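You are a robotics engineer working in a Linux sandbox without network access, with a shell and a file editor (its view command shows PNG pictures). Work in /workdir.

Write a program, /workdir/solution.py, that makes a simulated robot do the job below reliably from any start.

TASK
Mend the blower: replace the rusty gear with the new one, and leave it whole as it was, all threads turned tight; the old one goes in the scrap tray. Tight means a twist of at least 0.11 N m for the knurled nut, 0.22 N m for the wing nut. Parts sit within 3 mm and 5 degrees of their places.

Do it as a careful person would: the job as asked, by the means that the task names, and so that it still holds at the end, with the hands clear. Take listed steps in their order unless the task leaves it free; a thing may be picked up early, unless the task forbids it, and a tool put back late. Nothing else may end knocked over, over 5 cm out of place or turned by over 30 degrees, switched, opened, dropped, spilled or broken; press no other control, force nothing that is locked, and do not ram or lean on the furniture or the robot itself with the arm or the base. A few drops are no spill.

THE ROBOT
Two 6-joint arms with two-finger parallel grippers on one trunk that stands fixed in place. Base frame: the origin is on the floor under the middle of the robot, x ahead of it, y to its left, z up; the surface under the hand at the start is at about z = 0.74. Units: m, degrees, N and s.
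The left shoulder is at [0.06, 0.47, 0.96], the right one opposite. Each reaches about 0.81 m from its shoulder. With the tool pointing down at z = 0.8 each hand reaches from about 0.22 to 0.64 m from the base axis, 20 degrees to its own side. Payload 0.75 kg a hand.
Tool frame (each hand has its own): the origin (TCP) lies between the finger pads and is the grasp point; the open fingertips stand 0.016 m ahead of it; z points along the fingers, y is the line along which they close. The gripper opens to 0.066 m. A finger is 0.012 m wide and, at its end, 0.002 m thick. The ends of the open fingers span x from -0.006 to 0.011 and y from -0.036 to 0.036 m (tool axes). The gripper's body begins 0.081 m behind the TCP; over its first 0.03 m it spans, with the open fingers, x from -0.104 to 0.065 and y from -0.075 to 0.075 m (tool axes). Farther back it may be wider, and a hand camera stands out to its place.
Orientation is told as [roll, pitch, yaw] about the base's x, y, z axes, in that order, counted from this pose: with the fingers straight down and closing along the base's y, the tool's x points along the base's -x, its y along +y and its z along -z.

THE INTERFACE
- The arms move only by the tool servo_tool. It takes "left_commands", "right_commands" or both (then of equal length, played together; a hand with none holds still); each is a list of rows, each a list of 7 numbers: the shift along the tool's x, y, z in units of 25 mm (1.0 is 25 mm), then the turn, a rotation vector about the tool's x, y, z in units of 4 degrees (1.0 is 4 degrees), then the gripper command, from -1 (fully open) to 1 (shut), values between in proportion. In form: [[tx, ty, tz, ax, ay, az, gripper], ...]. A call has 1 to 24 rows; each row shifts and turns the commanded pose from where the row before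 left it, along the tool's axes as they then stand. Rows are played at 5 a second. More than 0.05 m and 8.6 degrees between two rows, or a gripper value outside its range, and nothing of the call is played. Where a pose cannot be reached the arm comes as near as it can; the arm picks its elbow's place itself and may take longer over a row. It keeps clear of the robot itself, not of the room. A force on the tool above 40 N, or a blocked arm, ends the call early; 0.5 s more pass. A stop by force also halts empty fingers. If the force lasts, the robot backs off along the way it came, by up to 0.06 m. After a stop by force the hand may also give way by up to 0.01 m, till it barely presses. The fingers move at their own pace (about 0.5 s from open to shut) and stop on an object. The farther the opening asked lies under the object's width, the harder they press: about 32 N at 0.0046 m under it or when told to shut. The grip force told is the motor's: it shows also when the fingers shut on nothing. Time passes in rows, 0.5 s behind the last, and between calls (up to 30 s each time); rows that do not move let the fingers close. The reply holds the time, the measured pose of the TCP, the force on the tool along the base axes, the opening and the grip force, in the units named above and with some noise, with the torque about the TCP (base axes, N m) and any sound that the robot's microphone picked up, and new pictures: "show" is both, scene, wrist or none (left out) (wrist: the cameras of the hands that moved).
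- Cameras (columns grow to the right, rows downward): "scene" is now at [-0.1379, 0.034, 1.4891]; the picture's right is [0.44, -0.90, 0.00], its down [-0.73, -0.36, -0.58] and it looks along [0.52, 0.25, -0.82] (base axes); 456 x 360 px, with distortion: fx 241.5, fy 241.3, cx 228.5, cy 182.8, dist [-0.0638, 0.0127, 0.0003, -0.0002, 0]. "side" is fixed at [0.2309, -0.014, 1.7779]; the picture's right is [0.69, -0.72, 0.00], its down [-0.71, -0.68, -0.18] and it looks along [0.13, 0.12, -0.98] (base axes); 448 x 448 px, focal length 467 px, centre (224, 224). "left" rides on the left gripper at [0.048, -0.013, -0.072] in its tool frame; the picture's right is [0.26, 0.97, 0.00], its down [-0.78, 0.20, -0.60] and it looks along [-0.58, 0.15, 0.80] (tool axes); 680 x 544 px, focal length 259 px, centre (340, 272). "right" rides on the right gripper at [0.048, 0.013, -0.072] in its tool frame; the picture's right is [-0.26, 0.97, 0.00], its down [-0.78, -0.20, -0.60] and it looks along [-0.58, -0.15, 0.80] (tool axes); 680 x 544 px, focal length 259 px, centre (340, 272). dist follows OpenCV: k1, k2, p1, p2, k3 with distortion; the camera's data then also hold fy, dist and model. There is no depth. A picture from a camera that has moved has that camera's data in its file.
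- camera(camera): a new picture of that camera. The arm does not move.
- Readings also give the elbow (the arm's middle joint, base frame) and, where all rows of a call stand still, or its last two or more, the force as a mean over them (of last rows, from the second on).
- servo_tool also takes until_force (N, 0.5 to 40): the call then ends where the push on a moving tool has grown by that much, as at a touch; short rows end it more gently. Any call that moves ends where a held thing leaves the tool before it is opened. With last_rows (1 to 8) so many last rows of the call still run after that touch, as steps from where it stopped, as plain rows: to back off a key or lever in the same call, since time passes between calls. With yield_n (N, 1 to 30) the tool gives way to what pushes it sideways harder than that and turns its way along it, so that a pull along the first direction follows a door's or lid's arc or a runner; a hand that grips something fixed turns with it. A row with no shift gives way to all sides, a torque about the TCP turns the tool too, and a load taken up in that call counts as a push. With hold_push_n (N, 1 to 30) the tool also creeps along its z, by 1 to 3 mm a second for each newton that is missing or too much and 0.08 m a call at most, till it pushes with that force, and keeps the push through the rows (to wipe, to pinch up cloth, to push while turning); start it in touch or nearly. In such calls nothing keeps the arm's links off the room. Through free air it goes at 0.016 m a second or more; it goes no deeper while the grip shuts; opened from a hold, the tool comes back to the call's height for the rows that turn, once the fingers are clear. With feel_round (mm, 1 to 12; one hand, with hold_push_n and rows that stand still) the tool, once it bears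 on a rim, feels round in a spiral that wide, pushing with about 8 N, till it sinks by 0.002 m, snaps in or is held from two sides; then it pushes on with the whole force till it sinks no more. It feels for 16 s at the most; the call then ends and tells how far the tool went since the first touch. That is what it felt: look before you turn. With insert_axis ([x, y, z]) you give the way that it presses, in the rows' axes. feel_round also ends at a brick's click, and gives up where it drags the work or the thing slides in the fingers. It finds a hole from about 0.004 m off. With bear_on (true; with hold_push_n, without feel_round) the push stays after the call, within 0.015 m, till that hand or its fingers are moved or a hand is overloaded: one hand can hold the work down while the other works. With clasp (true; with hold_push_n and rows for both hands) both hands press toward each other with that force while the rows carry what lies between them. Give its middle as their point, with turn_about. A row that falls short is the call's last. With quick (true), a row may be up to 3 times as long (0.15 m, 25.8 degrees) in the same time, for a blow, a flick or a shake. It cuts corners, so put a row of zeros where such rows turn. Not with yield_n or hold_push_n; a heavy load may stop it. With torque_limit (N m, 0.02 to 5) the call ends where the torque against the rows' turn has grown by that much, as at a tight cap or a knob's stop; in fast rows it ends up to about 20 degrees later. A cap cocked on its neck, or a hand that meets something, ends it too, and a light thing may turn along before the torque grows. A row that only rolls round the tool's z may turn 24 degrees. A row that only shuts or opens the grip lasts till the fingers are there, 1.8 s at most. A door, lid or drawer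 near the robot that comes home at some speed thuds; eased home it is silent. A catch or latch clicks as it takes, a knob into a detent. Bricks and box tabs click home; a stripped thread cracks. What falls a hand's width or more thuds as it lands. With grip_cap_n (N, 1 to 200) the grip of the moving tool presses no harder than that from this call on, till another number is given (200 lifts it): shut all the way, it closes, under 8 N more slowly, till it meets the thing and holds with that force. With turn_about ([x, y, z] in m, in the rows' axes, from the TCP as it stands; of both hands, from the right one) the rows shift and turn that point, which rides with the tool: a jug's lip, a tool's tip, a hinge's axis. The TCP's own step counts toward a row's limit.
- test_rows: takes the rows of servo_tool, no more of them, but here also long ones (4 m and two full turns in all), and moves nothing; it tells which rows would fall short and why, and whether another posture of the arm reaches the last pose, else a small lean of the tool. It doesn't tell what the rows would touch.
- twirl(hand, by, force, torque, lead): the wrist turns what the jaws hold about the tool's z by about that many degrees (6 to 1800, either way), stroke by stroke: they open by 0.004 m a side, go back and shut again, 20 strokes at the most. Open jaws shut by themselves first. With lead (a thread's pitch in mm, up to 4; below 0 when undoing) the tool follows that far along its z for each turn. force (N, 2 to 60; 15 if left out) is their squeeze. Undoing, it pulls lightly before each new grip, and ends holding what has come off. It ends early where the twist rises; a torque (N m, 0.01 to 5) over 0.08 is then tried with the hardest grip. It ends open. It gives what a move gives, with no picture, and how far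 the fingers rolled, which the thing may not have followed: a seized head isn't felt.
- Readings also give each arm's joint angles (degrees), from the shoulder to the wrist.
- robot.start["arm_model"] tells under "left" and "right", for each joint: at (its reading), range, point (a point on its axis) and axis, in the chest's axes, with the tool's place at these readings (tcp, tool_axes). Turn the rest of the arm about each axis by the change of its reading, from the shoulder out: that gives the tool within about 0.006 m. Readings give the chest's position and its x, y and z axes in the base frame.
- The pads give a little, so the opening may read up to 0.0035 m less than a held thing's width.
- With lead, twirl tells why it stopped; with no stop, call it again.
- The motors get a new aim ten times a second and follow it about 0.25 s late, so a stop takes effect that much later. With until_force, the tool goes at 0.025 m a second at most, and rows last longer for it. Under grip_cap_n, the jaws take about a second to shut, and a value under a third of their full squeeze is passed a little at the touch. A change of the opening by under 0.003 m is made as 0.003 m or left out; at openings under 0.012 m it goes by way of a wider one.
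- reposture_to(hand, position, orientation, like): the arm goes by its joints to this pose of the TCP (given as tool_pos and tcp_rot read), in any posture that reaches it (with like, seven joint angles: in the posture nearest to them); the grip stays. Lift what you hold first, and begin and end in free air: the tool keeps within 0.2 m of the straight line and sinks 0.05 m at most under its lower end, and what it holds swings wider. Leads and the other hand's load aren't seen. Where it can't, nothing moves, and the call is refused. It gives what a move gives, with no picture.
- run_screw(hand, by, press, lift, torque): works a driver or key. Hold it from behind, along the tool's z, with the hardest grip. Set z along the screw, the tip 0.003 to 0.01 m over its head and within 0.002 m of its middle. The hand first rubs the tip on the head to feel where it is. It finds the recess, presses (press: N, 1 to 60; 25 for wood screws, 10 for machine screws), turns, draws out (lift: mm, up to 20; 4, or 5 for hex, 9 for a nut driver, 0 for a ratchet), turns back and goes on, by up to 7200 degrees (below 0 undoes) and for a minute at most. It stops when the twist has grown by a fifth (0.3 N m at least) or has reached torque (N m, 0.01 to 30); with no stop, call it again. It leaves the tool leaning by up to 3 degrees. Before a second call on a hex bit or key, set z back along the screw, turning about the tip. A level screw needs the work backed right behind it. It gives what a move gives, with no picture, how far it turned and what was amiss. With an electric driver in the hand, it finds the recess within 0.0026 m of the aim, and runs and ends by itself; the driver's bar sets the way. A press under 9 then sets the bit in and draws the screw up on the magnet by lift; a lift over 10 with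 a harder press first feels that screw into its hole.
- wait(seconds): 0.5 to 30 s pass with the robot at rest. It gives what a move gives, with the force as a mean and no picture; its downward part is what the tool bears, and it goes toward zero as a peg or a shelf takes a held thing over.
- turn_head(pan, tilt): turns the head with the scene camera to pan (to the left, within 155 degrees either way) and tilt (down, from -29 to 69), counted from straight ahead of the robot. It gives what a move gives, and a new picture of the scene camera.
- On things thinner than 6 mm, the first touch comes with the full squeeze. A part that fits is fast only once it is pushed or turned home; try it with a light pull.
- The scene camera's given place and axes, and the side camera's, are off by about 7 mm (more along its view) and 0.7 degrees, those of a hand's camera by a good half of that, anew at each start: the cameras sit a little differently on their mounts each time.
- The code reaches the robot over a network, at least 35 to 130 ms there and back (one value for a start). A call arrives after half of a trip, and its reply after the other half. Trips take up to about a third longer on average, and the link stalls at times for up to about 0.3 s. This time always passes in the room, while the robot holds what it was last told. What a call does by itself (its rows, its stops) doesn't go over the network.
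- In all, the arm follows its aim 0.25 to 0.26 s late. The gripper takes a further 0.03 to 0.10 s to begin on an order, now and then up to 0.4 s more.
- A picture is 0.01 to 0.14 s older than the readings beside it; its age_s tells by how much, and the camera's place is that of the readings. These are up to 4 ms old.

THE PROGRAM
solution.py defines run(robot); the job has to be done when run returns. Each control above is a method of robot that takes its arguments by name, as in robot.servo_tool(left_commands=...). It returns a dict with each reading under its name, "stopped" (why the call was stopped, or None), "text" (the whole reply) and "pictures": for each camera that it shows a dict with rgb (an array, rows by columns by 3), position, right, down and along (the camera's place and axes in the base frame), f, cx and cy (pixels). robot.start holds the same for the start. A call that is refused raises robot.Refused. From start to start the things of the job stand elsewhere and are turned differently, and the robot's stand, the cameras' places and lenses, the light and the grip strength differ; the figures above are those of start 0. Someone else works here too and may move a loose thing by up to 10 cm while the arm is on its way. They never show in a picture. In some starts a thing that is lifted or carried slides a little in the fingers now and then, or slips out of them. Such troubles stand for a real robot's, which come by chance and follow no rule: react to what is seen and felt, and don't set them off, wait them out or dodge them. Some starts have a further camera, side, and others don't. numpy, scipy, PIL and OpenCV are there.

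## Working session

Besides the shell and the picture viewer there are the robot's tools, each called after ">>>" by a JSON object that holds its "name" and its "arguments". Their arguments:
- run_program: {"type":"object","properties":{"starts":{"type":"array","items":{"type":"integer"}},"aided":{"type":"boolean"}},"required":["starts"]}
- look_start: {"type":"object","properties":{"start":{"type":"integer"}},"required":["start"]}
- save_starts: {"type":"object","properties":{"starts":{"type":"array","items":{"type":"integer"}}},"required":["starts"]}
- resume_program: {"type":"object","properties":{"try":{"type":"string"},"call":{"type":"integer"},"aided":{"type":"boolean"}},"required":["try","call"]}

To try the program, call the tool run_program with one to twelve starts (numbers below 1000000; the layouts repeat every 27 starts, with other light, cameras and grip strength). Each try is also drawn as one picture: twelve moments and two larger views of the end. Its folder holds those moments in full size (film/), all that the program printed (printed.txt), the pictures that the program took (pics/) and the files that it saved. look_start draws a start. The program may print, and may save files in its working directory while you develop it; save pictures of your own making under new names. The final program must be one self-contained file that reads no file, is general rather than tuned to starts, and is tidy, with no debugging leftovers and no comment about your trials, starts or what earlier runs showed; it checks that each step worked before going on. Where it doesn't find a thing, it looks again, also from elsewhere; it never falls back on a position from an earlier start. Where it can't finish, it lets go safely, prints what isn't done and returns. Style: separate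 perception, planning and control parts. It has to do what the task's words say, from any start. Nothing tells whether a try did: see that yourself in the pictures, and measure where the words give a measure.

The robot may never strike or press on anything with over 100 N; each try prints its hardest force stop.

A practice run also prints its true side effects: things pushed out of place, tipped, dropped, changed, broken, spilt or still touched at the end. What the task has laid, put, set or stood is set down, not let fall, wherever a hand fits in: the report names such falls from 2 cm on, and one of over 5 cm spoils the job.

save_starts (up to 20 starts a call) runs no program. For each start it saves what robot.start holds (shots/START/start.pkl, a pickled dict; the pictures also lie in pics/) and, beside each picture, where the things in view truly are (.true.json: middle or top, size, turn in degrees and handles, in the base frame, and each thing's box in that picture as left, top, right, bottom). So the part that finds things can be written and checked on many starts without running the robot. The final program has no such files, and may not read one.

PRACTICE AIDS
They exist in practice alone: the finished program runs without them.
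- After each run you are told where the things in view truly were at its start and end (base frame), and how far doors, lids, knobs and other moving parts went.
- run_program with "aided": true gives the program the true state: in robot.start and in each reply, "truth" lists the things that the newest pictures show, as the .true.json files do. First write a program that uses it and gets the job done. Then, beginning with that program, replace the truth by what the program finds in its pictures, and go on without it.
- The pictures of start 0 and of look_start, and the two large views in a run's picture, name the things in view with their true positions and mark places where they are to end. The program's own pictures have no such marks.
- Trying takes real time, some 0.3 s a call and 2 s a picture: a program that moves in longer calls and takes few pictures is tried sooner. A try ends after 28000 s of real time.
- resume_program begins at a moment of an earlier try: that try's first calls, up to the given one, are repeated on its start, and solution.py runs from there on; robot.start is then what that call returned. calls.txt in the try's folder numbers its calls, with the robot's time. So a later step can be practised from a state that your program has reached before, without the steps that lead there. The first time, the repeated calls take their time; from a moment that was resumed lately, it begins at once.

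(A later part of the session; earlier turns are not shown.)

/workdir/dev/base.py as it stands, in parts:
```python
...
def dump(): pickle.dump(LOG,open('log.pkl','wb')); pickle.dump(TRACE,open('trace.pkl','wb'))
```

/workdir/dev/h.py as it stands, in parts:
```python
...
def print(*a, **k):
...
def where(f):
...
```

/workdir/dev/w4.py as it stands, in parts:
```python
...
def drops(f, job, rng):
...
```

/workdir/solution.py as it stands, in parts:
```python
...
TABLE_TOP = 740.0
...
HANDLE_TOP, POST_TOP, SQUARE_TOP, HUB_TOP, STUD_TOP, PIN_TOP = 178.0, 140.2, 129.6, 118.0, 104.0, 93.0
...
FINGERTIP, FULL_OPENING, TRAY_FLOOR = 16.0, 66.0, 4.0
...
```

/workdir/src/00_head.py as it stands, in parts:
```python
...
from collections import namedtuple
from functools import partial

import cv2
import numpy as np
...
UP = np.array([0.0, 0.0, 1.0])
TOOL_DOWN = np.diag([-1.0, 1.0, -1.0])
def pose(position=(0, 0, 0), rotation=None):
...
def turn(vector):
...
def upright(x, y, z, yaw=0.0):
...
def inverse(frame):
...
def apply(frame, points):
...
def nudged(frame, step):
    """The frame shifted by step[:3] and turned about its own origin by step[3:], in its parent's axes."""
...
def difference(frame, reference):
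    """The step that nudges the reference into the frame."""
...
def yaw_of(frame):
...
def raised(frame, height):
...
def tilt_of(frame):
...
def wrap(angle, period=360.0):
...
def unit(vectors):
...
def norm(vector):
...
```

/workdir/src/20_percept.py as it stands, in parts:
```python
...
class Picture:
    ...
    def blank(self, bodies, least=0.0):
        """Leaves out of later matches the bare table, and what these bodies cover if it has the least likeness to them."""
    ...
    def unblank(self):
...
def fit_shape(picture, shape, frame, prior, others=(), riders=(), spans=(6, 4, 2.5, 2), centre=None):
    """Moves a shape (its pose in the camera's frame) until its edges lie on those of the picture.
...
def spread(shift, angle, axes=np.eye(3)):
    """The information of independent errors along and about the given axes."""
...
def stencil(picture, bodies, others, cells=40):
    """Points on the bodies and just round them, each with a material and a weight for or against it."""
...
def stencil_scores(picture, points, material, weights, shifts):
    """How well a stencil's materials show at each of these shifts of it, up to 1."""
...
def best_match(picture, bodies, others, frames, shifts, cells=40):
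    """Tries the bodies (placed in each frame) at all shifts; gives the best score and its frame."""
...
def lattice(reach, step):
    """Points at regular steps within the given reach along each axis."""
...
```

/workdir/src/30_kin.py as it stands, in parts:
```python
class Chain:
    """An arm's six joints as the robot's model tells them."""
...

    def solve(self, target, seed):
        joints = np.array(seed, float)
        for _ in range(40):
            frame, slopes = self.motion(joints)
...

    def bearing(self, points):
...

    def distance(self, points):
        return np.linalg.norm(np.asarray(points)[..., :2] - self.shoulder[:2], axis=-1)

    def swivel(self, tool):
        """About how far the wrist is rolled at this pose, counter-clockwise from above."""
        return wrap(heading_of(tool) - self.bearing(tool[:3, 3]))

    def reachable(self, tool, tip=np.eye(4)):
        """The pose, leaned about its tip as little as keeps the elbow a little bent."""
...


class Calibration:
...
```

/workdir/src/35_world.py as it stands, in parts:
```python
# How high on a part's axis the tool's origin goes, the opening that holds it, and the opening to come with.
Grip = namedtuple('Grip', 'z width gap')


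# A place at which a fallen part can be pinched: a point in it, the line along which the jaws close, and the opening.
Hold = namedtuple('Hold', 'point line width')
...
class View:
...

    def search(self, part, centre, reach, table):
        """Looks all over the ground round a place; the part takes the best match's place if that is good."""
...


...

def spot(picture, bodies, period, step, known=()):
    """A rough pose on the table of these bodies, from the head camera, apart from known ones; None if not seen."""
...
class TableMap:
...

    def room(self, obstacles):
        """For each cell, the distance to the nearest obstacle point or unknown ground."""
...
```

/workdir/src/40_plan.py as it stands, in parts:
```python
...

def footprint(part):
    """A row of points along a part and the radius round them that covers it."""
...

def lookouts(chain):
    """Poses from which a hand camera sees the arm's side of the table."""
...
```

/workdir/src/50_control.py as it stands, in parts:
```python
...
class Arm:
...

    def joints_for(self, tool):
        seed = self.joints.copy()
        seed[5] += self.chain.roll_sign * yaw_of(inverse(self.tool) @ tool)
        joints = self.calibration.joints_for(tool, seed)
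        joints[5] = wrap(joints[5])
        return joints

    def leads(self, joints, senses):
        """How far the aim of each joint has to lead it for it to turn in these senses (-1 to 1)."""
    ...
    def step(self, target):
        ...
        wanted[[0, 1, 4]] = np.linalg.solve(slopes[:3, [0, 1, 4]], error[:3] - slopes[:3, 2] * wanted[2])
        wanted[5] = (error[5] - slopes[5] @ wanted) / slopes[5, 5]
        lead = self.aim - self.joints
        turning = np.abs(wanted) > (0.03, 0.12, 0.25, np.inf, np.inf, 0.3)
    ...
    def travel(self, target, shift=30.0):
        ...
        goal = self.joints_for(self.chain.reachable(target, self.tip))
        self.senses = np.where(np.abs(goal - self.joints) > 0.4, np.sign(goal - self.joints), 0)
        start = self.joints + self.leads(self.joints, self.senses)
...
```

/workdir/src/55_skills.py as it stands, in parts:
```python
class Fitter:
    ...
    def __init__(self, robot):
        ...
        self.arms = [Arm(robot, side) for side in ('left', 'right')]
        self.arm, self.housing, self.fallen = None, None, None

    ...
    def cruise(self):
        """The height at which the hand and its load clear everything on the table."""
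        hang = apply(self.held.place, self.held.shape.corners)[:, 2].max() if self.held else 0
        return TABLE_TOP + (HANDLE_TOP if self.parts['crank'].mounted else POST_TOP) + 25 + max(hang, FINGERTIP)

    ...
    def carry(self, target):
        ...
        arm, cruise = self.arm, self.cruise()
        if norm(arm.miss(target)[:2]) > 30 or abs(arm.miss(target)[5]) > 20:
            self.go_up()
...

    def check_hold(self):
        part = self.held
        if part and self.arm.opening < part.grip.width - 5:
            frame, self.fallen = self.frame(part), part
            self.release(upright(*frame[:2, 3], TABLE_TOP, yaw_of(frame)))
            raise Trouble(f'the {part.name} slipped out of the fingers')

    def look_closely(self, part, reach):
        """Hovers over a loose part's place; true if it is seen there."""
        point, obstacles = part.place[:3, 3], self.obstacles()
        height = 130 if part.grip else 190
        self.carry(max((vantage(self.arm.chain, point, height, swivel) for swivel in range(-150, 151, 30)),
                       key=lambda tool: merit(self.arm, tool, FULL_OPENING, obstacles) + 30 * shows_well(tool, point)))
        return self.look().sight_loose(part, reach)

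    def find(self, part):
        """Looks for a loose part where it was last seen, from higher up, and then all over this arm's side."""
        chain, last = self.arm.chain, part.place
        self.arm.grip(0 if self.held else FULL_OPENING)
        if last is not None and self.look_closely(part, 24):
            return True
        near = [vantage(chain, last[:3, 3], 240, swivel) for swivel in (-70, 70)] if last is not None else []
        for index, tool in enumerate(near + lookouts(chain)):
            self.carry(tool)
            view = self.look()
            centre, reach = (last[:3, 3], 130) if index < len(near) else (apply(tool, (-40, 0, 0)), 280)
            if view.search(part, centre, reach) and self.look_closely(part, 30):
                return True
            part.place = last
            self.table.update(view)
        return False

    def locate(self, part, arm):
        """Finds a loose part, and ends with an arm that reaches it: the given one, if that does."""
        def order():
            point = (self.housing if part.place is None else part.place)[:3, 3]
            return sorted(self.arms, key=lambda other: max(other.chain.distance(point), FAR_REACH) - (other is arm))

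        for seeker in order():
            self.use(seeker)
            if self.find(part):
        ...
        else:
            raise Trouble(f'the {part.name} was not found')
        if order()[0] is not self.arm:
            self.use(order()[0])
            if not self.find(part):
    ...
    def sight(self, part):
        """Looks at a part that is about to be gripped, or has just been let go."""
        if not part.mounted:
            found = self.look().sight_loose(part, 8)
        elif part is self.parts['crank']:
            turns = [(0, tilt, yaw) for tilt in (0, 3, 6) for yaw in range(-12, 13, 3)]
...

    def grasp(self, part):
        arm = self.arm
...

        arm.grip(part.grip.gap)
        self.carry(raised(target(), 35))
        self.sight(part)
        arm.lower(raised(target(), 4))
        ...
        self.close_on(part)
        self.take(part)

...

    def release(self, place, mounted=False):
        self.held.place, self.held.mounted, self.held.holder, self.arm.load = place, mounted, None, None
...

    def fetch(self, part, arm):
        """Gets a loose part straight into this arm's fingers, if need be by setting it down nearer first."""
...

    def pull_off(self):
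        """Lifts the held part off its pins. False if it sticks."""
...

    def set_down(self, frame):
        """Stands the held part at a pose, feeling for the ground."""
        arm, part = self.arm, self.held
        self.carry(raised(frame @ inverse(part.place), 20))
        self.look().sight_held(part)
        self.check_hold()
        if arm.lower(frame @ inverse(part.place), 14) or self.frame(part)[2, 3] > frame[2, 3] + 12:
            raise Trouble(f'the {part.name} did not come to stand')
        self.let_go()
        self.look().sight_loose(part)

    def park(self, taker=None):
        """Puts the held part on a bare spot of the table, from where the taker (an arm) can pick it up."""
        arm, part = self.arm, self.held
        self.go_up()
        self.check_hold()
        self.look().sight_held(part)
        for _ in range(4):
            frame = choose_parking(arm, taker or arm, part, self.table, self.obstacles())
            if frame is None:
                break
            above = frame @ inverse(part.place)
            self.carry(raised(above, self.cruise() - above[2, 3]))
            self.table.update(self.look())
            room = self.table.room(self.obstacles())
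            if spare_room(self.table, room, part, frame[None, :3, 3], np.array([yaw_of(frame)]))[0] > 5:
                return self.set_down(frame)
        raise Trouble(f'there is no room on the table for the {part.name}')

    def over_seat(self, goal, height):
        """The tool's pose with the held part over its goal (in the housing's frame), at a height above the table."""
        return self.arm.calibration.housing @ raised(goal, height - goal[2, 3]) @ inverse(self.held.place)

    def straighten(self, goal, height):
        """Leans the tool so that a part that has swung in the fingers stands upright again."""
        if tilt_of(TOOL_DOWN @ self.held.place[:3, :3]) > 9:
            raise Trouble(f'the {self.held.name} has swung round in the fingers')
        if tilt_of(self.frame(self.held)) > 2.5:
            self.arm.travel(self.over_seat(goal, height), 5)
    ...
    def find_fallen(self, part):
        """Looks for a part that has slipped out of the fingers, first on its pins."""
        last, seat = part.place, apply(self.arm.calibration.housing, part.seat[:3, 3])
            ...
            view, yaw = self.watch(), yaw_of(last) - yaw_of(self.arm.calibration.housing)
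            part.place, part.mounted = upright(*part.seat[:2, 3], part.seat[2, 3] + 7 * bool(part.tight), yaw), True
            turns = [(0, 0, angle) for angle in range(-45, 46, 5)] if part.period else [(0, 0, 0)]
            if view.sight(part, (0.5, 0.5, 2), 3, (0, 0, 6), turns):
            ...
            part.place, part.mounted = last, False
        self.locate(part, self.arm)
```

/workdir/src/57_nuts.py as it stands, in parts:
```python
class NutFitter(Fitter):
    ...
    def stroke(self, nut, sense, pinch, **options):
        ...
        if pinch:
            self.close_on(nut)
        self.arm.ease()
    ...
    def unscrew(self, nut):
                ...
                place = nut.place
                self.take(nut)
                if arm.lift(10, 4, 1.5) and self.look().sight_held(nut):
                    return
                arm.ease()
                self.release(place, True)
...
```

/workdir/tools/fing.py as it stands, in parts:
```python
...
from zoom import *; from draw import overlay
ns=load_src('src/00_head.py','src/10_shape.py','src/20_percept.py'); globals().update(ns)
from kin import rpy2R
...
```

View /workdir/out/a.png

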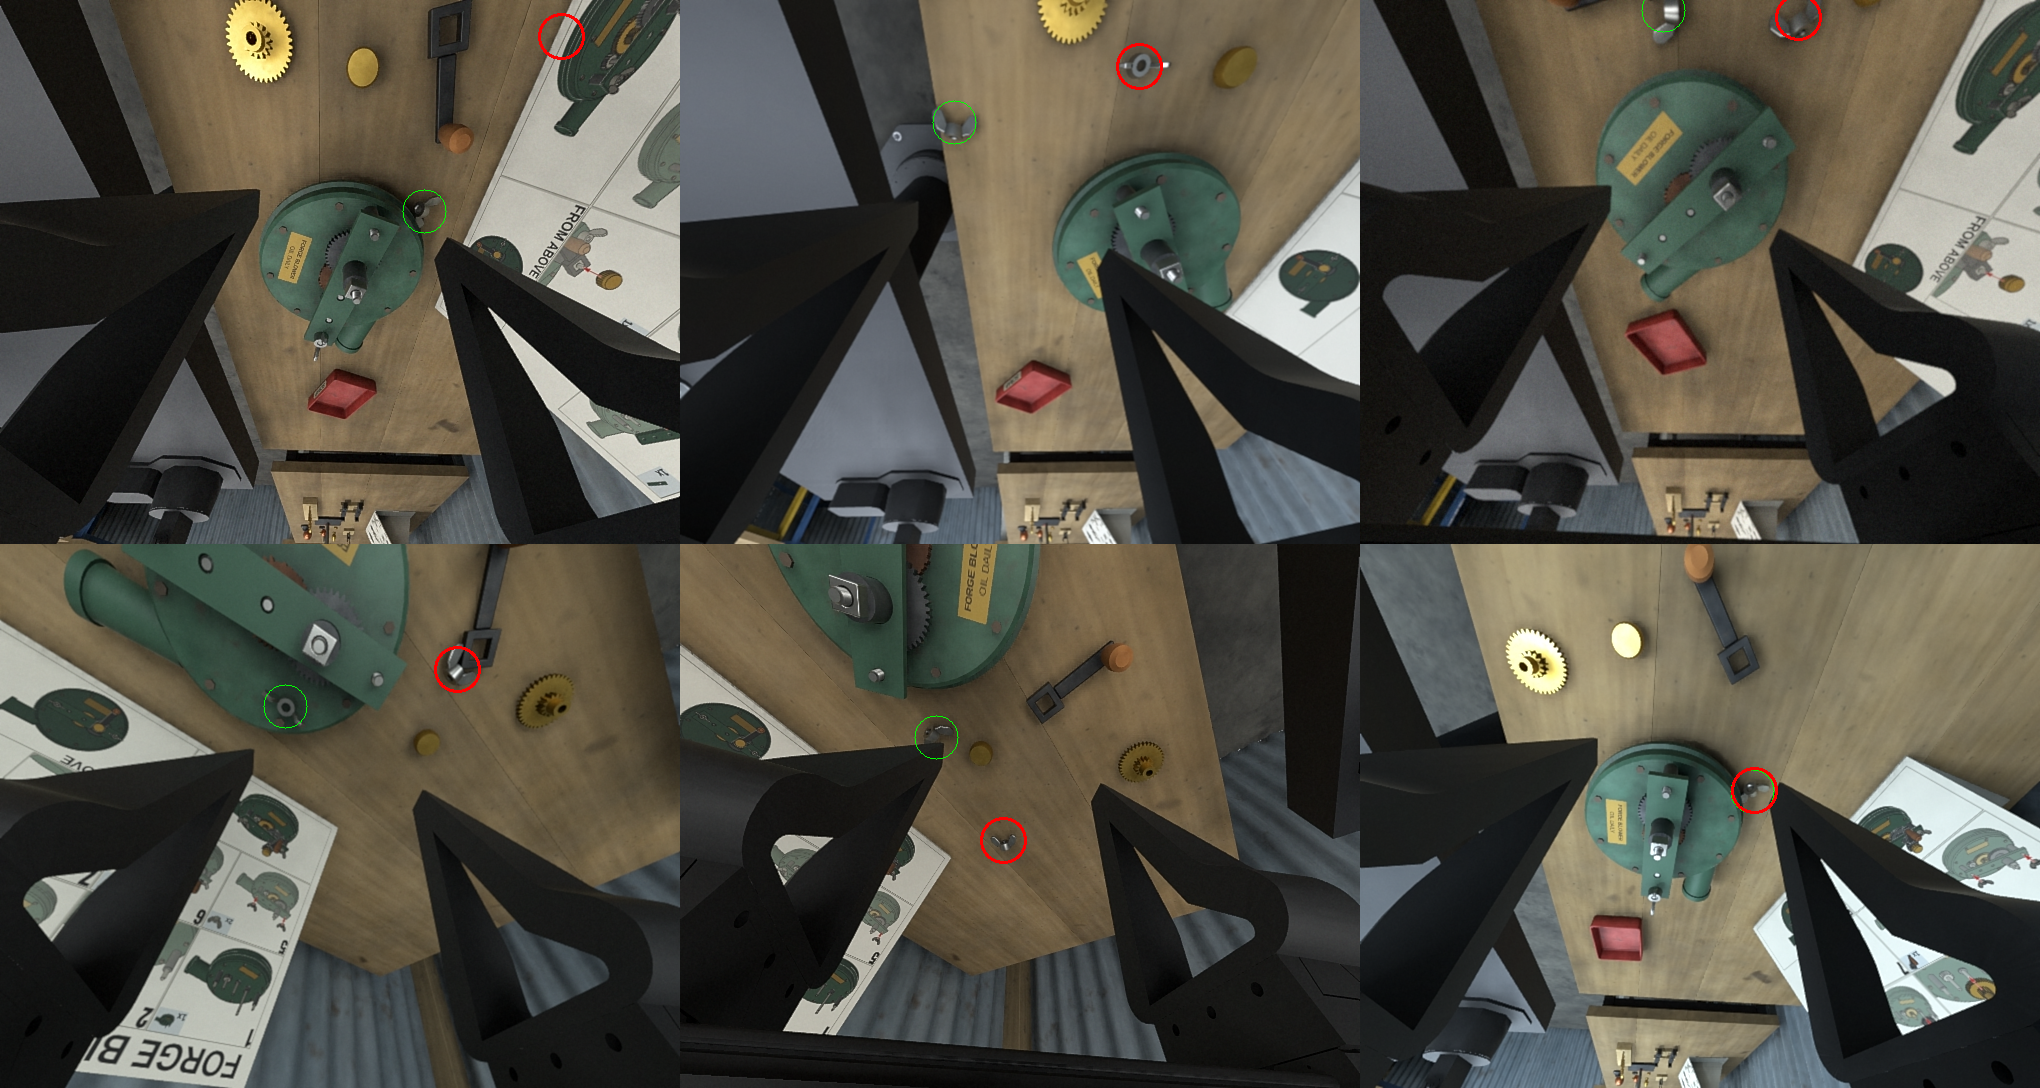

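```bash
cd /workdir; cat > /tmp/e.py <<'E'
from sub import *
# ---- world
between('35_world.py', "    def search(self, part, centre, reach, table):", "def spot(", '''    def search(self, part, centre, reach, allowed):
        """Looks all over the ground round a place, where that is allowed (a test on points). The part takes the
        best match's place if that is good."""
        base, centre = self.base, np.r_[centre[:2], TABLE_TOP]
        points = centre + lattice((reach, reach, 0), np.clip(part.radius / 7, 3, 5))
        points[:, 2] = ground(points, self.calibration.housing)
        points = points[allowed(points)]
        if not len(points):
            return False
        self.picture.blank(self.around(part), 0.25 * part.tipped)
        score, frame = best_match(self.picture, [(part.shape, np.eye(4))], [],
                                  [base @ frame for frames in part.lying(centre, 15) for frame in frames],
                                  (points - centre) @ base[:3, :3].T, 30)
        self.picture.unblank()
        if score > 0.3:
            part.place = inverse(base) @ frame
        return score > 0.3


def ground(points, housing):
    """The height of what lies under points: the blower's housing or the table."""
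    return TABLE_TOP + HOUSING_TOP * (np.linalg.norm(points[..., :2] - housing[:2, 3], axis=-1) < 103)


class Recogniser:
    """Makes out from two views how a tipped part lies. A match is a score with a pose in the base frame."""

    def __init__(self, views, part):
        self.part, self.views = part, [(view, view.base) for view in views]
        for view in views:
            view.picture.blank(view.around(part), 0.25)

    def match(self, frame, shifts):
        scores = np.mean([stencil_scores(view.picture, *stencil(view.picture, [(self.part.shape, base @ frame)], view.carried(), 26),
                                         shifts @ base[:3, :3].T) for view, base in self.views], axis=0)
        return scores.max(), pose(frame[:3, 3] + shifts[scores.argmax()], frame[:3, :3])

    def rough_matches(self, point):
        """The best match for each way of resting, and the best one that is turned well away from it."""
        reach = 28 if self.part.period == 360 else 18
        shifts = np.vstack([lattice((reach, reach, 0), reach / 6) + UP * height for height in (0, 9, 18)])
        for frames in self.part.lying(point, 10):
            matches = sorted((self.match(frame, shifts) for frame in frames), key=lambda match: -match[0])
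            yield matches[0]
            yield from [match for match in matches if abs(difference(match[1], matches[0][1])[5]) > 60][:1]

    def tumble(self, match):
        """Turns the part this way and that while its colours match better."""
        middle, shifts = pose(self.part.middle), lattice((3, 3, 3), 1.5)
        for angle in (14, 10, 6):
            for axis in np.eye(6)[3:]:
                frames = [nudged(match[1] @ middle, axis * sense * angle) @ inverse(middle) for sense in (-1, 1)]
                match = max([match] + [self.match(frame, shifts) for frame in frames], key=lambda other: other[0])
        return match

    def fit(self, frame):
        """Fits the edges in each view in turn. Gives the pose, the share and length of the edges found, and the colour match."""
        covariance, fits = np.linalg.inv(spread(3, 8)), []
        for view, base in 2 * self.views:
            both, guess = np.kron(np.eye(2), base[:3, :3]), base @ frame
            prior = np.linalg.inv(both @ covariance @ both.T)
            if len(fits) < 2:
                guess = fit_shape(view.picture, self.part.shape, guess, prior, view.around(self.part), spans=(7, 5, 4)).pose
            fits.append(view.fit_part(self.part, guess, prior))
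            frame = inverse(base) @ fits[-1].pose
            covariance = both.T @ np.linalg.inv(fits[-1].information + 0.3 * prior) @ both + np.eye(6)
        support, length = np.mean([(fit.support, fit.length) for fit in fits[2:]], axis=0)
        return frame, support, length, self.match(frame, lattice((1, 1, 1), 1))[0]

    def recognise(self, point):
        """If the part is made out near this point of the ground, it takes that place, and is no longer tipped if it stands."""
        matches = list(self.rough_matches(point))
        least = 0.6 * max(score for score, _ in matches)
        matches = [self.match(frame, lattice((3, 3, 4.5), 1.5)) for score, frame in matches if score >= least]
        fits = [self.fit(frame) for match in matches for _, frame in (match, self.tumble(match))]
        if not fits:
            return False
        frame, support, _, colour = max(fits, key=lambda fit: fit[1] * math.sqrt(fit[2]) * fit[3])
        if min(support, colour) < 0.3:
            return False
        self.part.tipped = tilt_of(frame) > 5 or frame[2, 3] > TABLE_TOP + 6
        self.part.place = frame if self.part.tipped else upright(*frame[:3, 3], yaw_of(frame))
        return True


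''')
sub('35_world.py', '''    def room(self, obstacles):''', '''    def distance(self, points):
        """How far points are from where the table has been seen to be bare."""
        return distance_transform_edt(~self.bare)[self.cells(points)] * self.STEP

    def room(self, obstacles):''')
sub('35_world.py', '''Grip = namedtuple('Grip', 'z width gap')


''', '''Grip = namedtuple('Grip', 'z width gap')

''')
# ---- kinematics
sub('30_kin.py', '''    def solve(self, target, seed):
        joints = np.array(seed, float)
''', '''    def guess(self, tool):
        """Joint angles from which the search for a pose ends in the usual posture."""
        return np.array([self.axes[0, 2] * self.bearing(tool[:3, 3]), 20, 80, 0, 60, -self.roll_sign * self.swivel(tool)])

    def solve(self, target, seed):
        joints = np.array(seed, float)
''')
sub('30_kin.py', '''    def reachable(self, tool, tip=np.eye(4)):''', '''    def strain(self, tool):
        """How awkward a leaning pose is, with the rise from it; infinite if it is beyond the joints."""
        strain = 0.0
        for frame in (tool, raised(tool, TABLE_TOP + 230 - tool[2, 3])):
            if norm(apply(frame, self.wrist) - self.shoulder) > self.span - 16:
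                return math.inf
            joints = self.solve(frame, self.guess(frame))
            if (np.abs(joints - self.limits.mean(axis=1)) > np.ptp(self.limits, axis=1) / 2 - 7).any() \\
                    or joints[4] < 15 or abs(joints[3]) > 80:
                return math.inf
            strain = max(strain, (30 - joints[4]) / 2, (abs(joints[3]) - 55) / 4)
        return strain

    def reachable(self, tool, tip=np.eye(4)):''')
# ---- planning
between('40_plan.py', "def footprint(part):", "def lookouts(", '''def finger_room(points, inner, outer):
    """The least distance of points (in the tool's frame) from the fingers, as these go from one opening to another."""
    x, y, back = points[:, 0], np.abs(points[:, 1]), (FINGERTIP - points[:, 2]) / 51
    outside = [-2 - 17.7 * back - x, x - 7.9 - 10.5 * back, inner / 2 - y, y - outer / 2 - 1.9 - 21.5 * back, -51 * back]
    return float(np.max(outside, axis=0).min(initial=100))


def ground_room(tool, gap, floor):
    """How far the fingertips stay above the floor (a height for each point), and the rest of the gripper beyond a margin."""
    corners = [(-2, gap / 2 + 2, FINGERTIP), (7.9, gap / 2 + 2, FINGERTIP), (-104, 75, -81), (65, 75, -81), (75, 40, -58)]
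    points = apply(tool, np.vstack([corners, np.multiply(corners, (1, -1, 1))]))
    return float((points[:, 2] - floor(points) - np.tile([0, 0, 10, 10, 6], 2)).min())


def stance(part, place):
    """The tool's pose over the origin at which a part, held at this place, stands as upright as the gripper can lean."""
    top = TOOL_DOWN @ place[:3, 2]
    for lean in np.linspace(min(math.degrees(math.acos(np.clip(top[2], -1, 1))), 48), 0, 13):
        tool = part.resting(turn(unit(np.cross(top, UP)) * lean) @ TOOL_DOWN @ place[:3, :3]) @ inverse(place)
        if abs(tool[2, 1]) < 0.42 and ground_room(tool, FULL_OPENING, lambda _: 0.0) > -3:
            break
    return tool


def approaches(part):
    """The ways to come at a tipped part's holds from above: the tool's axes, the hold's point in the part, and its width."""
    for spin in range(0, 360, part.period if part.period > 90 else 15):
        spun = turn((0, 0, spin))
        for hold in part.holds:
            line = part.place[:3, :3] @ spun @ hold.line
            for angle in range(-45, 46, 9) if abs(line[2]) < 0.5 else ():
                along = turn(line * angle) @ unit(line * line[2] - UP)
                for jaws in (line, -line) if along[2] < -0.69 else ():
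                    yield np.c_[np.cross(jaws, along), jaws, along], spun @ hold.point, hold.width


# The tool's pose for taking a tipped part, the point of the part that it pinches, the opening there, and the one to come with.
Pinch = namedtuple('Pinch', 'tool point width gap')


def choose_pinch(arm, part, obstacles, tried):
    """The way to take a tipped part from which it is best stood up, unlike the tool's poses tried before; None if there is none."""
    own = apply(part.place, np.vstack([part.shape.points, part.shape.corners])[::2])
    near = obstacles[np.linalg.norm(obstacles[:, :2] - own[:, :2].mean(axis=0), axis=1) < part.radius + 70]
    passed = np.vstack([np.vstack([own, near]) - UP * height for height in (0, 4, 8, 13, 19, 26, 35, 45)])
    around = np.vstack([obstacles[::2] - UP * height for height in (0, 30, 60)])
    floor, options = partial(ground, housing=arm.calibration.housing), []
    for axes, point, width in approaches(part):
        tool = pose(apply(part.place, point) - axes @ (3, 0, FINGERTIP - 5), axes)
        place = inverse(tool) @ part.place
        cost = max(tilt_of(stance(part, place) @ place) - 12, 0) + 0.2 * (180 - tilt_of(tool)) + 60 * abs(axes[2, 1]) \\
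            + 25 * abs(place[1, 2]) + 0.3 * norm(point - part.middle) \\
            + 20 * sum(norm(difference(tool, other)) < 20 for other in tried)
        options.append((cost, Pinch(tool, point, width, FULL_OPENING)))
    least, best = math.inf, None
    for cost, pinch in sorted(options, key=lambda option: option[0]):
        if cost >= least or (cost := cost + arm.chain.strain(pinch.tool)) >= least:
            continue
        for aside, depth, gap in product((0, -3, 3), (8, 5, 2.5), (min(pinch.width + 16, FULL_OPENING), FULL_OPENING)):
            tool = pinch.tool @ pose((aside, 0, depth - 5))
            above = ground_room(tool, gap, floor)
            if above < 0:
                continue
            beside = apply(inverse(tool), np.vstack([own, near]))
            beside = beside[np.abs(beside[:, 1]) > pinch.width / 2 + 1.5]
            room = min(finger_room(beside, 0, gap), finger_room(apply(inverse(tool), passed), gap, gap))
            total = cost + 5 * max(4 - room, 0) + 2 * max(3 - above, 0) + 2 * (8 - depth) + abs(aside) + gap / 20
            if room > 0.5 and total < least and clearance(tool, gap, around) > 1:
                least, best = total, pinch._replace(tool=tool, gap=gap)
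    return best


def spare_room(table, room, part, middles, yaws):
    """The gap that would be left round a part with its middle at each of these places on the table."""
    length, radius = np.ptp(part.shape.corners[:, :2], axis=0) / 2
    spine = np.linspace(radius - length, length - radius, 2 + int(max(length - radius, 0) / 7))
    along = np.stack([np.cos(np.radians(yaws)), np.sin(np.radians(yaws))], axis=-1)
    return room[table.cells(middles[:, None, :2] + spine[:, None] * along[:, None])].min(axis=1) - radius


def choose_parking(arm, taker, part, table, obstacles):
    """A pose on the bare table for the held part, if possible one from where the taker (an arm) can pick it up."""
    room, tool = table.room(obstacles), stance(part, part.place)
    spots = table.points[(room.ravel() > 20) & (table.points[:, 0] > DECK_EDGE + 100)]
    seat = apply(arm.calibration.housing, part.seat[:3, 3])
    cost = np.linalg.norm(spots[:, :2] - seat[:2], axis=1) / 100
    for chain in (arm.chain, taker.chain):
        distance = chain.distance(spots)
        cost += np.maximum(np.abs(distance - 390) - 70, 0) / 80 + np.maximum(distance - 580, 0) / 8
    options = []
    for swivel in range(-150, 151, 30):
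        headings = arm.chain.bearing(spots) + swivel
        spare = spare_room(table, room, part, spots, headings + yaw_of(tool @ part.place))
        slant = np.maximum(arm.chain.distance(spots) - 580, 0) * abs(math.sin(math.radians(swivel)))
        total = cost + np.maximum(45 - spare, 0) / 5 + abs(swivel - arm.swivel) / 200 + slant / 10 + 0.5 * (abs(swivel) > 120)
        fits = (spare > 12) & (arm.chain.distance(spots) < 615)
        options += zip(total[fits], spots[fits], headings[fits])
    for _, spot, heading in sorted(options, key=lambda option: option[0])[:1500]:
        there = upright(*spot, heading) @ tool
        if tilt_of(tool) > 170 or arm.chain.strain(there) < 4:
            if clearance(arm.chain.reachable(there), FULL_OPENING if part.tipped else part.grip.gap, obstacles) > 15:
                return there @ part.place
    return None


''')
sub('00_head.py', "from functools import partial\n", "from functools import partial\nfrom itertools import product\n")
# ---- control
between('50_control.py', "    def joints_for(self, tool):", "    def leads(", '''    def joints_for(self, tool):
        joints = self.calibration.joints_for(tool, self.chain.guess(tool))
        joints[5] = wrap(joints[5])
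        return joints

''')
sub('50_control.py', '''        wanted[5] = (error[5] - slopes[5] @ wanted) / slopes[5, 5]
''', '''        wanted *= min(1.0, 8 / max(np.abs(wanted).max(), 1e-9))
        wanted[5] = (error[5] - slopes[5] @ wanted) / slopes[5, 5]
''')
sub('50_control.py', '''        self.senses = np.where(np.abs(goal - self.joints) > 0.4''', '''        if (goal < self.chain.limits[:, 0] - 2).any() or (goal > self.chain.limits[:, 1] + 2).any():
            raise Trouble(f'the {self.side} arm cannot reach where it should go')
        self.senses = np.where(np.abs(goal - self.joints) > 0.4''')
# ---- skills
sub('55_skills.py', "self.arm, self.housing, self.fallen = None, None, None", "self.arm, self.housing, self.fallen, self.pinches_tried = None, None, None, []")
sub('55_skills.py', '''        hang = apply(self.held.place, self.held.shape.corners)[:, 2].max() if self.held else 0
''', '''        corners = apply(self.held.place, self.held.shape.corners) if self.held else np.zeros((1, 3))
        hang = (np.linalg.norm(corners, axis=1) if self.held and self.held.tipped else corners[:, 2]).max()
''')
sub('55_skills.py', "abs(arm.miss(target)[5]) > 20:", "norm(arm.miss(target)[3:]) > 20:")
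between('55_skills.py', "    def check_hold(self):", "    def locate(", '''    def check_hold(self):
        """Notices that the held part has left the fingers, or that they have come to hold it by a thinner place."""
        arm, part = self.arm, self.held
        if not part or arm.opening > max(part.width - 5, 2):
            return
        arm.grip(0)
        x, y, z = apply(inverse(arm.calibration.housing) @ arm.tool, (0, 0, FINGERTIP))
        if arm.opening > 2 and (math.hypot(x, y) > 130 or z > POST_TOP + 5):
            part.width, part.tipped = arm.opening, True
            raise Trouble(f'the {part.name} has slid in the fingers')
        frame, self.fallen = self.frame(part), part
        self.release(upright(*frame[:2, 3], TABLE_TOP, yaw_of(frame)))
        raise Trouble(f'the {part.name} slipped out of the fingers')

    def hover(self, point, height, swivels):
        """A view of a point from that height over the table, at the best of these swivels."""
        obstacles = self.obstacles()
        self.carry(max((vantage(self.arm.chain, point, height, swivel) for swivel in swivels),
                       key=lambda tool: merit(self.arm, tool, FULL_OPENING, obstacles) + 30 * shows_well(tool, point)))
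        return self.look()

    def look_closely(self, part, reach):
        """Hovers over a loose part's place; true if it is seen there. A tipped one is looked at from two sides."""
        if not part.tipped:
            return self.hover(part.place[:3, 3], 130 if part.grip else 190, range(-150, 151, 30)).sight_loose(part, reach)
        point = apply(part.place, part.middle)
        point[2] = ground(point, self.housing)
        height = self.cruise() - TABLE_TOP if norm(point[:2] - self.housing[:2, 3]) < 170 else 140
        views = [self.hover(point, height, swivels) for swivels in ((-50, -80, -110), (50, 80, 110))]
        return Recogniser(views, part).recognise(point)

    def find(self, part):
        """Looks for a loose part where it was last seen, from higher up, and then all over this arm's side."""
        chain, last, misses = self.arm.chain, part.place, []

        def allowed(points):
            fresh = np.all([np.linalg.norm(points[:, :2] - miss, axis=1) > 20 for miss in misses], axis=0)
            by_blower = np.linalg.norm(points[:, :2] - self.housing[:2, 3], axis=1) < 150
            return fresh & (by_blower | (self.table.distance(points) < part.radius + 15))

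        self.arm.grip(0 if self.held else FULL_OPENING)
        if last is not None and not part.tipped and self.look_closely(part, 24):
            return True
        near = [vantage(chain, last[:3, 3], 240, swivel) for swivel in (-70, 70, 0)] if last is not None else []
        for index, tool in enumerate(near + lookouts(chain)):
            self.carry(tool)
            self.table.update(view := self.look())
            centre, reach = (last[:3, 3], 130 + 80 * part.tipped) if index < len(near) else (apply(tool, (-40, 0, 0)), 280)
            if view.search(part, centre, reach, allowed):
                misses.append(apply(part.place, part.middle)[:2])
                if self.look_closely(part, 30):
                    return True
            part.place = last
        return False

''')
sub('55_skills.py', '''        else:
            raise Trouble(f'the {part.name} was not found')
''', '''        else:
            part.tipped = bool(part.holds)
            raise Trouble(f'the {part.name} was not found')
''')
sub('55_skills.py', '''        if not part.mounted:
            found = self.look().sight_loose(part, 8)
''', '''        if part.tipped:
            found = self.look().sight(part, 2, 2.5, (5, 5, 5))
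        elif not part.mounted:
            found = self.look().sight_loose(part, 8)
''')
between('55_skills.py', "    def grasp(self, part):", "    def release(", '''    def close_in(self, part, target, gap, height):
        """Brings the open fingers down round a part from that height, looking at it on the way; target gives their pose."""
        arm = self.arm
        arm.grip(gap)
        self.carry(raised(target(), height))
        self.sight(part)
        arm.lower(raised(target(), 4))
        self.sight(part)
        arm.lower(target())
        arm.settle(target(), 0.8, 1.3)
        if norm(arm.miss(target())[:3]) > 3:
            raise Trouble(f'the hand did not get down to the {part.name}')

    def grasp(self, part):
        """Takes an upright part by its usual grip."""
        heading = choose_grip(self.arm, part, self.obstacles(part))
        self.close_in(part, lambda: self.arm.chain.reachable(grip_pose(part, self.frame(part), heading)), part.grip.gap, 35)
        self.close_on(part, part.grip.width)
        self.take(part, (0, 0, part.grip.z - 12))

    def pinch(self, part):
        """Takes a tipped part by whichever of its holds serves best."""
        pinch = choose_pinch(self.arm, part, self.obstacles(part), self.pinches_tried)
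        if pinch is None:
            raise Trouble(f'the {part.name} lies where the fingers cannot take it')
        self.pinches_tried.append(pinch.tool)
        planned = apply(part.place, pinch.point)
        height = apply(part.place, part.shape.corners)[:, 2].max() - planned[2] + 25
        self.close_in(part, lambda: pose(apply(part.place, pinch.point) - planned) @ pinch.tool, pinch.gap, height)
        self.close_on(part, pinch.width, 4)
        self.take(part, pinch.point)

    def close_on(self, part, width, tolerance=2.5):
        self.arm.grip(0)
        if abs(self.arm.opening - width) > tolerance:
            raise Trouble(f'the fingers did not close on the {part.name} as they should')

    def take(self, part, point):
        """Notes that the fingers hold a part, with this point of it midway between them."""
        place = inverse(self.arm.tool) @ self.frame(part)
        place[1, 3] -= apply(place, point)[1]
        part.place, part.width, part.holder, part.mounted, self.arm.load = place, self.arm.opening, self.arm, False, part

''')
between('55_skills.py', "    def fetch(self, part, arm):", "    def pull_off(", '''    def stand_up(self, part, arm):
        """Finds a loose part. While it lies tipped, it is picked up and set down as upright as the hand can lean."""
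        for _ in range(5):
            self.locate(part, arm)
            if not part.tipped:
                return
            self.pinch(part)
            self.arm.rise(15, 5)
            self.park(arm)
        raise Trouble(f'the {part.name} cannot be stood up')

    def fetch(self, part, arm):
        """Gets a loose part straight into this arm's fingers, if need be by setting it down nearer first."""
        for _ in range(3):
            self.stand_up(part, arm)
            self.grasp(part)
            self.arm.rise(15, 5)
            self.sight_held(self.look())
            if self.arm is arm and tilt_of(TOOL_DOWN @ part.place[:3, :3]) < 4:
                return
            self.park(arm)
        raise Trouble(f'the {part.name} does not sit straight in the fingers')

''')
sub('55_skills.py', '''        arm.grip(part.grip.gap)
        arm.rise(35)
''', '''        arm.grip(FULL_OPENING if part.tipped else part.grip.gap)
        arm.rise(35)
''')
between('55_skills.py', "    def set_down(self, frame):", "    def over_seat(", '''    def set_down(self, frame):
        """Stands the held part at a pose, feeling for the ground."""
        arm, part = self.arm, self.held
        margin = 35 if part.tipped else 20
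        self.carry(raised(frame @ inverse(part.place), margin))
        self.look().sight_held(part)
        self.check_hold()
        lowest, floor = (apply(at, part.shape.corners)[:, 2].min() for at in (self.frame(part), frame))
        target = raised(arm.tool, floor - lowest)
        if arm.lower(target, margin - 6) or arm.miss(target)[2] < -12 and not part.tipped:
            part.tipped = True
            raise Trouble(f'the {part.name} did not come to stand')
        self.check_hold()
        part.tipped |= tilt_of(self.frame(part)) > 12
        self.let_go()
        if not part.tipped:
            self.look().sight_loose(part)

    def park(self, taker=None):
        """Puts the held part on a bare spot of the table, from where the taker (an arm) can pick it up."""
        arm, part = self.arm, self.held
        self.go_up()
        self.check_hold()
        if not self.look().sight_held(part) or tilt_of(TOOL_DOWN @ part.place[:3, :3]) > 30:
            part.tipped = True
        for _ in range(4):
            frame = choose_parking(arm, taker or arm, part, self.table, self.obstacles())
            if frame is None:
                break
            above = frame @ inverse(part.place)
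            self.carry(raised(above, self.cruise() - above[2, 3]))
            self.table.update(self.look())
            room = self.table.room(self.obstacles())
            if spare_room(self.table, room, part, apply(frame, [part.middle]), np.array([yaw_of(frame)]))[0] > 5:
                return self.set_down(frame)
        raise Trouble(f'there is no room on the table for the {part.name}')

''')
sub('55_skills.py', '''            part.place, part.mounted = upright(*part.seat[:2, 3], part.seat[2, 3] + 7 * bool(part.tight), yaw), True
''', '''            part.place = upright(*part.seat[:2, 3], part.seat[2, 3] + 7 * bool(part.tight), yaw)
            part.mounted, part.tipped = True, False
''')
sub('55_skills.py', '''        self.locate(part, self.arm)''', '''        part.tipped = True
        self.stand_up(part, self.arm)''')
sub('55_skills.py', '''"""Looks for a part that has slipped out of the fingers, first on its pins."""''', '''"""Looks for a part that has slipped out of the fingers, first on its pins; anywhere else it is stood up."""''')
sub('57_nuts.py', "self.close_on(nut)", "self.close_on(nut, nut.grip.width)")
sub('57_nuts.py', '''                self.take(nut)
                if arm.lift(10, 4, 1.5) and self.look().sight_held(nut):
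                    return
''', '''                self.take(nut, (0, 0, 0))
                free = arm.lift(10, 4, 1.5)
                self.check_hold()
                if free and self.look().sight_held(nut):
                    return
''')
sub('55_skills.py', "def take(self, part, point):", "def take(self, part, point=None):")
sub('55_skills.py', '''"""Notes that the fingers hold a part, with this point of it midway between them."""''', '''"""Notes that the fingers hold a part, with this point of it (else that of its usual grip) midway between them."""''')
sub('55_skills.py', "place[1, 3] -= apply(place, point)[1]", "place[1, 3] -= apply(place, (0, 0, part.grip.z - 12) if point is None else point)[1]")
sub('55_skills.py', "self.take(part, (0, 0, part.grip.z - 12))", "self.take(part)")
sub('57_nuts.py', "self.take(nut, (0, 0, 0))", "self.take(nut)")
E
PYTHONPATH=tools python /tmp/e.py && tools/mk.sh
cat > tools/pin.py <<'E'
import sys,time; sys.path.insert(0,'/workdir/tools')
from held import *
import types
D=pickle.load(open('out/drops.pkl','rb')); a,b=map(int,sys.argv[1:3]); PP=[job_parts(),job_parts()]; R={}
try: C=pickle.load(open('out/recposes.pkl','rb'))
except Exception:
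    C={}; Q={}
    for i in (0,1): Q.update(pickle.load(open(f'out/rec{i}.pkl','rb')))
    for n,F in Q.items(): C[n]=max(F,key=lambda x:x[0][3]**0.5*x[0][2]*x[1])[0][0]
    pickle.dump(C,open('out/recposes.pkl','wb'))
st=pickle.load(open('shots/0/start.pkl','rb')); CH={s:Chain(st,s) for s in('left','right')}
for n in list(range(len(D)))[a::b]:
    d=D[n]; e=d['views'][-1]; P=PP[0]; v=view(e,P); part=P[d['name']]; part.tipped=True; part.place=C[n]
    if tilt_of(part.place)<5 and part.place[2,3]<746: part.tipped=False; continue
    arm=types.SimpleNamespace(chain=CH[e['side']],calibration=types.SimpleNamespace(housing=inverse(e['base'])@e['housing']))
    obs=obstacle_points(arm.calibration,P.values(),TableMap(),part); t=time.process_time()
    p=choose_pinch(arm,part,obs,[]); t=time.process_time()-t
    s='%2d %-6s t%3d z%2d r%3d hd%3d'%(n,d['name'],tilt_of(part.place),apply(part.place,part.middle)[2]-740,arm.chain.distance(part.place[:3,3]),norm(apply(part.place,part.middle)[:2]-arm.calibration.housing[:2,3]))
    if p is None: print(s,'NONE %.1fs'%t,flush=True)
    else:
        place=inverse(p.tool)@part.place; T=stance(part,place); q=arm.chain.solve(p.tool,arm.chain.guess(p.tool))
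        print(s,'w%4.1f gap%2d lean%2d slant%2d put%2d resid%3d'%(p.width,p.gap,180-tilt_of(p.tool),np.degrees(np.arcsin(abs(p.tool[2,1]))),180-tilt_of(T),tilt_of(T@place)),'pt',apply(inverse(p.tool),apply(part.place,p.point))[[0,2]].round(),'q',q[3:].round(),'%.1fs'%t,flush=True)
    part.tipped=False
E
python tools/pin.py 0 100; (timeout 500 python tools/pin.py 0 2 > out/s0.txt & timeout 500 python tools/pin.py 1 2 > out/s1.txt; wait); cat out/s0.txt out/s1.txt | sort -k2,2 -k1,1n
```

```text
2239 solution.py
 0 inner  t100 z 8 r457 hd159 w11.7 gap27 lean13 slant10 put15 resid 73 pt [ 3. 14.] q [  9.  66. -17.] 0.2s
 2 bridge t 11 z21 r440 hd283 w37.4 gap53 lean 5 slant 5 put 8 resid  1 pt [3. 8.] q [  0.  56. -87.] 0.1s
24 bridge t 90 z18 r418 hd207 w 8.0 gap24 lean 0 slant 0 put24 resid 66 pt [3. 8.] q [ 0. 43. 79.] 0.1s
34 bridge t 32 z12 r308 hd153 NONE 0.0s
54 bridge t 20 z10 r456 hd174 NONE 0.2s
60 bridge t  9 z27 r307 hd193 w37.4 gap53 lean 1 slant 1 put 7 resid  1 pt [3. 8.] q [   2.   30. -127.] 0.1s
75 bridge t 14 z 8 r424 hd286 NONE 0.2s
 6 crank  t 87 z14 r331 hd240 w22.0 gap38 lean10 slant 5 put47 resid 30 pt [-0.  8.] q [-12.  41.  -8.] 0.0s
20 crank  t 84 z13 r427 hd165 w 7.8 gap23 lean10 slant 5 put19 resid 70 pt [3. 8.] q [ 14.  36. -93.] 0.2s
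31 crank  t 86 z13 r437 hd286 w22.0 gap38 lean27 slant 6 put48 resid 11 pt [ 3. 11.] q [  53.   35. -141.] 0.0s
71 crank  t 87 z15 r455 hd143 w22.0 gap38 lean11 slant 6 put47 resid 29 pt [ 3. 11.] q [-15.  30.  16.] 0.0s
79 crank  t 85 z16 r532 hd156 NONE 0.1s
 0 inner  t100 z 8 r457 hd159 w11.7 gap27 lean13 slant10 put15 resid 73 pt [ 3. 14.] q [  9.  66. -17.] 0.2s
 7 inner  t 15 z15 r352 hd126 NONE 0.3s
14 inner  t114 z 7 r507 hd119 NONE 0.1s
22 inner  t105 z 8 r494 hd343 w11.7 gap27 lean17 slant15 put16 resid 74 pt [ 3. 14.] q [-19.  63.  -3.] 0.2s
29 inner  t100 z 7 r310 hd245 NONE 0.3s
32 inner  t101 z 8 r391 hd124 NONE 0.2s
46 inner  t 98 z 7 r368 hd176 NONE 0.2s
52 inner  t114 z 9 r564 hd122 NONE 0.1s
58 inner  t116 z10 r418 hd168 w44.0 gap60 lean36 slant 5 put48 resid 32 pt [ 0. 14.] q [68. 38. 57.] 0.1s
65 inner  t103 z19 r485 hd175 NONE 0.2s
21 knurl  t  3 z60 r452 hd 64 w29.0 gap45 lean 3 slant 3 put 1 resid  0 pt [3. 8.] q [  1.  59. -69.] 1.9s
45 knurl  t  1 z59 r454 hd 61 w29.0 gap45 lean18 slant 0 put19 resid  0 pt [ 3. 11.] q [  18.   66. -124.] 2.2s
57 knurl  t176 z10 r391 hd151 w29.0 gap45 lean36 slant 0 put48 resid 92 pt [ 3. 11.] q [24. 77. 29.] 0.6s
64 knurl  t 92 z16 r368 hd142 w29.0 gap45 lean 9 slant 0 put48 resid 53 pt [3. 8.] q [  15.   38. -105.] 0.5s
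72 knurl  t173 z 9 r397 hd186 w29.0 gap45 lean45 slant 0 put39 resid 88 pt [6. 8.] q [  32.   81. -147.] 0.2s
80 knurl  t177 z57 r439 hd 81 w29.0 gap45 lean45 slant 2 put48 resid 85 pt [ 0. 11.] q [79. 40. 45.] 0.9s
 5 new    t126 z17 r412 hd196 w56.5 gap66 lean18 slant 2 put43 resid 64 pt [3. 8.] q [ -9.  67. 149.] 0.3s
12 new    t  4 z69 r432 hd 78 w15.0 gap31 lean 0 slant 0 put 4 resid  0 pt [3. 8.] q [-0. 55. 41.] 0.3s
19 new    t  0 z67 r428 hd 63 w15.0 gap31 lean 0 slant 0 put 0 resid  0 pt [3. 8.] q [  -0.   53. -149.] 0.6s
27 new    t 99 z26 r287 hd200 w15.0 gap66 lean36 slant 6 put48 resid 15 pt [3. 8.] q [21. 69. 31.] 0.4s
37 new    t 26 z26 r332 hd139 w15.0 gap31 lean 2 slant 2 put26 resid  0 pt [3. 8.] q [ -3.  35. 141.] 0.2s
51 new    t125 z18 r416 hd122 w56.5 gap66 lean30 slant24 put48 resid100 pt [ 3. 13.] q [-25.  72. -95.] 1.3s
63 new    t177 z18 r352 hd153 w56.5 gap66 lean45 slant 2 put47 resid 86 pt [3. 8.] q [  54.   58. -142.] 0.8s
70 new    t  0 z67 r608 hd 46 w15.0 gap31 lean18 slant 0 put17 resid  0 pt [3. 8.] q [ 11.  56. 145.] 0.4s
78 new    t125 z16 r408 hd162 w56.5 gap66 lean18 slant 2 put43 resid 64 pt [3. 8.] q [ 7. 16. -3.] 0.3s
 8 outer  t102 z60 r477 hd 45 w11.7 gap27 lean21 slant12 put16 resid 74 pt [ 3. 14.] q [ 26.  34. -97.] 0.3s
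15 outer  t102 z 7 r348 hd168 w11.7 gap27 lean12 slant12 put16 resid 73 pt [ 3. 14.] q [-24.  31.   6.] 0.3s
23 outer  t115 z 7 r505 hd163 w44.0 gap60 lean36 slant 0 put48 resid 31 pt [-0. 14.] q [52. 46. 66.] 0.1s
33 outer  t 18 z15 r431 hd124 w16.7 gap32 lean18 slant 5 put 0 resid  0 pt [-0. 11.] q [-16.  63. 156.] 0.2s
40 outer  t116 z 8 r253 hd247 w44.0 gap60 lean36 slant 0 put47 resid 32 pt [-0. 14.] q [76. 37. 15.] 0.1s
47 outer  t  0 z63 r533 hd 71 w44.0 gap60 lean 0 slant 0 put 0 resid  0 pt [3. 8.] q [  -1.   69. -137.] 0.2s
59 outer  t100 z 1 r315 hd146 NONE 0.2s
66 outer  t102 z19 r485 hd175 NONE 0.2s
74 outer  t113 z 8 r464 hd318 w44.0 gap60 lean36 slant 1 put47 resid 29 pt [-0. 11.] q [38. 66. 54.] 0.1s
 4 rusty  t 15 z18 r430 hd239 w15.0 gap31 lean 0 slant 0 put15 resid  0 pt [3. 8.] q [  0.  48. -78.] 0.2s
18 rusty  t 19 z30 r337 hd173 w15.0 gap31 lean 0 slant 0 put19 resid  0 pt [3. 8.] q [-0. 39. 68.] 0.2s
26 rusty  t126 z17 r376 hd135 NONE 1.3s
36 rusty  t  0 z66 r356 hd 50 w15.0 gap31 lean 0 slant 0 put 0 resid  0 pt [3. 8.] q [  -0.   46. -106.] 0.6s
43 rusty  t126 z16 r354 hd147 w56.5 gap66 lean28 slant 9 put47 resid 51 pt [3. 8.] q [81. 21. 36.] 0.6s
50 rusty  t111 z23 r484 hd145 w15.0 gap66 lean45 slant 2 put48 resid 18 pt [3. 8.] q [  44.   75. -133.] 0.3s
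56 rusty  t126 z16 r558 hd197 w56.5 gap66 lean27 slant 1 put48 resid 51 pt [3. 8.] q [ 17.  22. 147.] 0.2s
62 rusty  t126 z18 r337 hd173 w56.5 gap66 lean18 slant 1 put44 resid 64 pt [3. 8.] q [-26.  43. 121.] 0.2s
69 rusty  t  9 z22 r462 hd165 w15.0 gap31 lean 1 slant 1 put 8 resid  0 pt [3. 8.] q [-1. 53. 65.] 0.2s
77 rusty  t126 z17 r333 hd219 w56.5 gap66 lean27 slant 5 put48 resid 51 pt [ 3. 11.] q [ 5. 71. -5.] 0.2s
 3 wheel  t  6 z39 r523 hd237 w23.4 gap39 lean 0 slant 0 put 6 resid  0 pt [3. 8.] q [ 1. 64.  1.] 0.2s
10 wheel  t 13 z43 r424 hd267 w23.4 gap39 lean 0 slant 0 put13 resid  0 pt [3. 8.] q [-0. 49. 63.] 0.2s
17 wheel  t110 z18 r298 hd176 w23.4 gap39 lean36 slant 0 put48 resid 26 pt [3. 8.] q [26. 66. 24.] 0.3s
25 wheel  t110 z18 r466 hd170 w23.4 gap39 lean28 slant 8 put48 resid 35 pt [3. 8.] q [  21.   82. -156.] 0.3s
35 wheel  t 10 z37 r353 hd312 w23.4 gap39 lean 0 slant 0 put10 resid  0 pt [3. 8.] q [ -0.  38. -70.] 0.2s
49 wheel  t103 z23 r541 hd160 w23.4 gap39 lean46 slant11 put48 resid 10 pt [3. 8.] q [  51.   68. -134.] 0.3s
55 wheel  t 85 z32 r450 hd178 w23.4 gap39 lean27 slant 3 put48 resid 10 pt [3. 8.] q [  30.   61. -130.] 0.3s
61 wheel  t125 z11 r137 hd354 NONE 1.3s
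76 wheel  t102 z24 r439 hd195 w23.4 gap39 lean45 slant 4 put47 resid  9 pt [3. 8.] q [  35.   86. -144.] 0.3s
```

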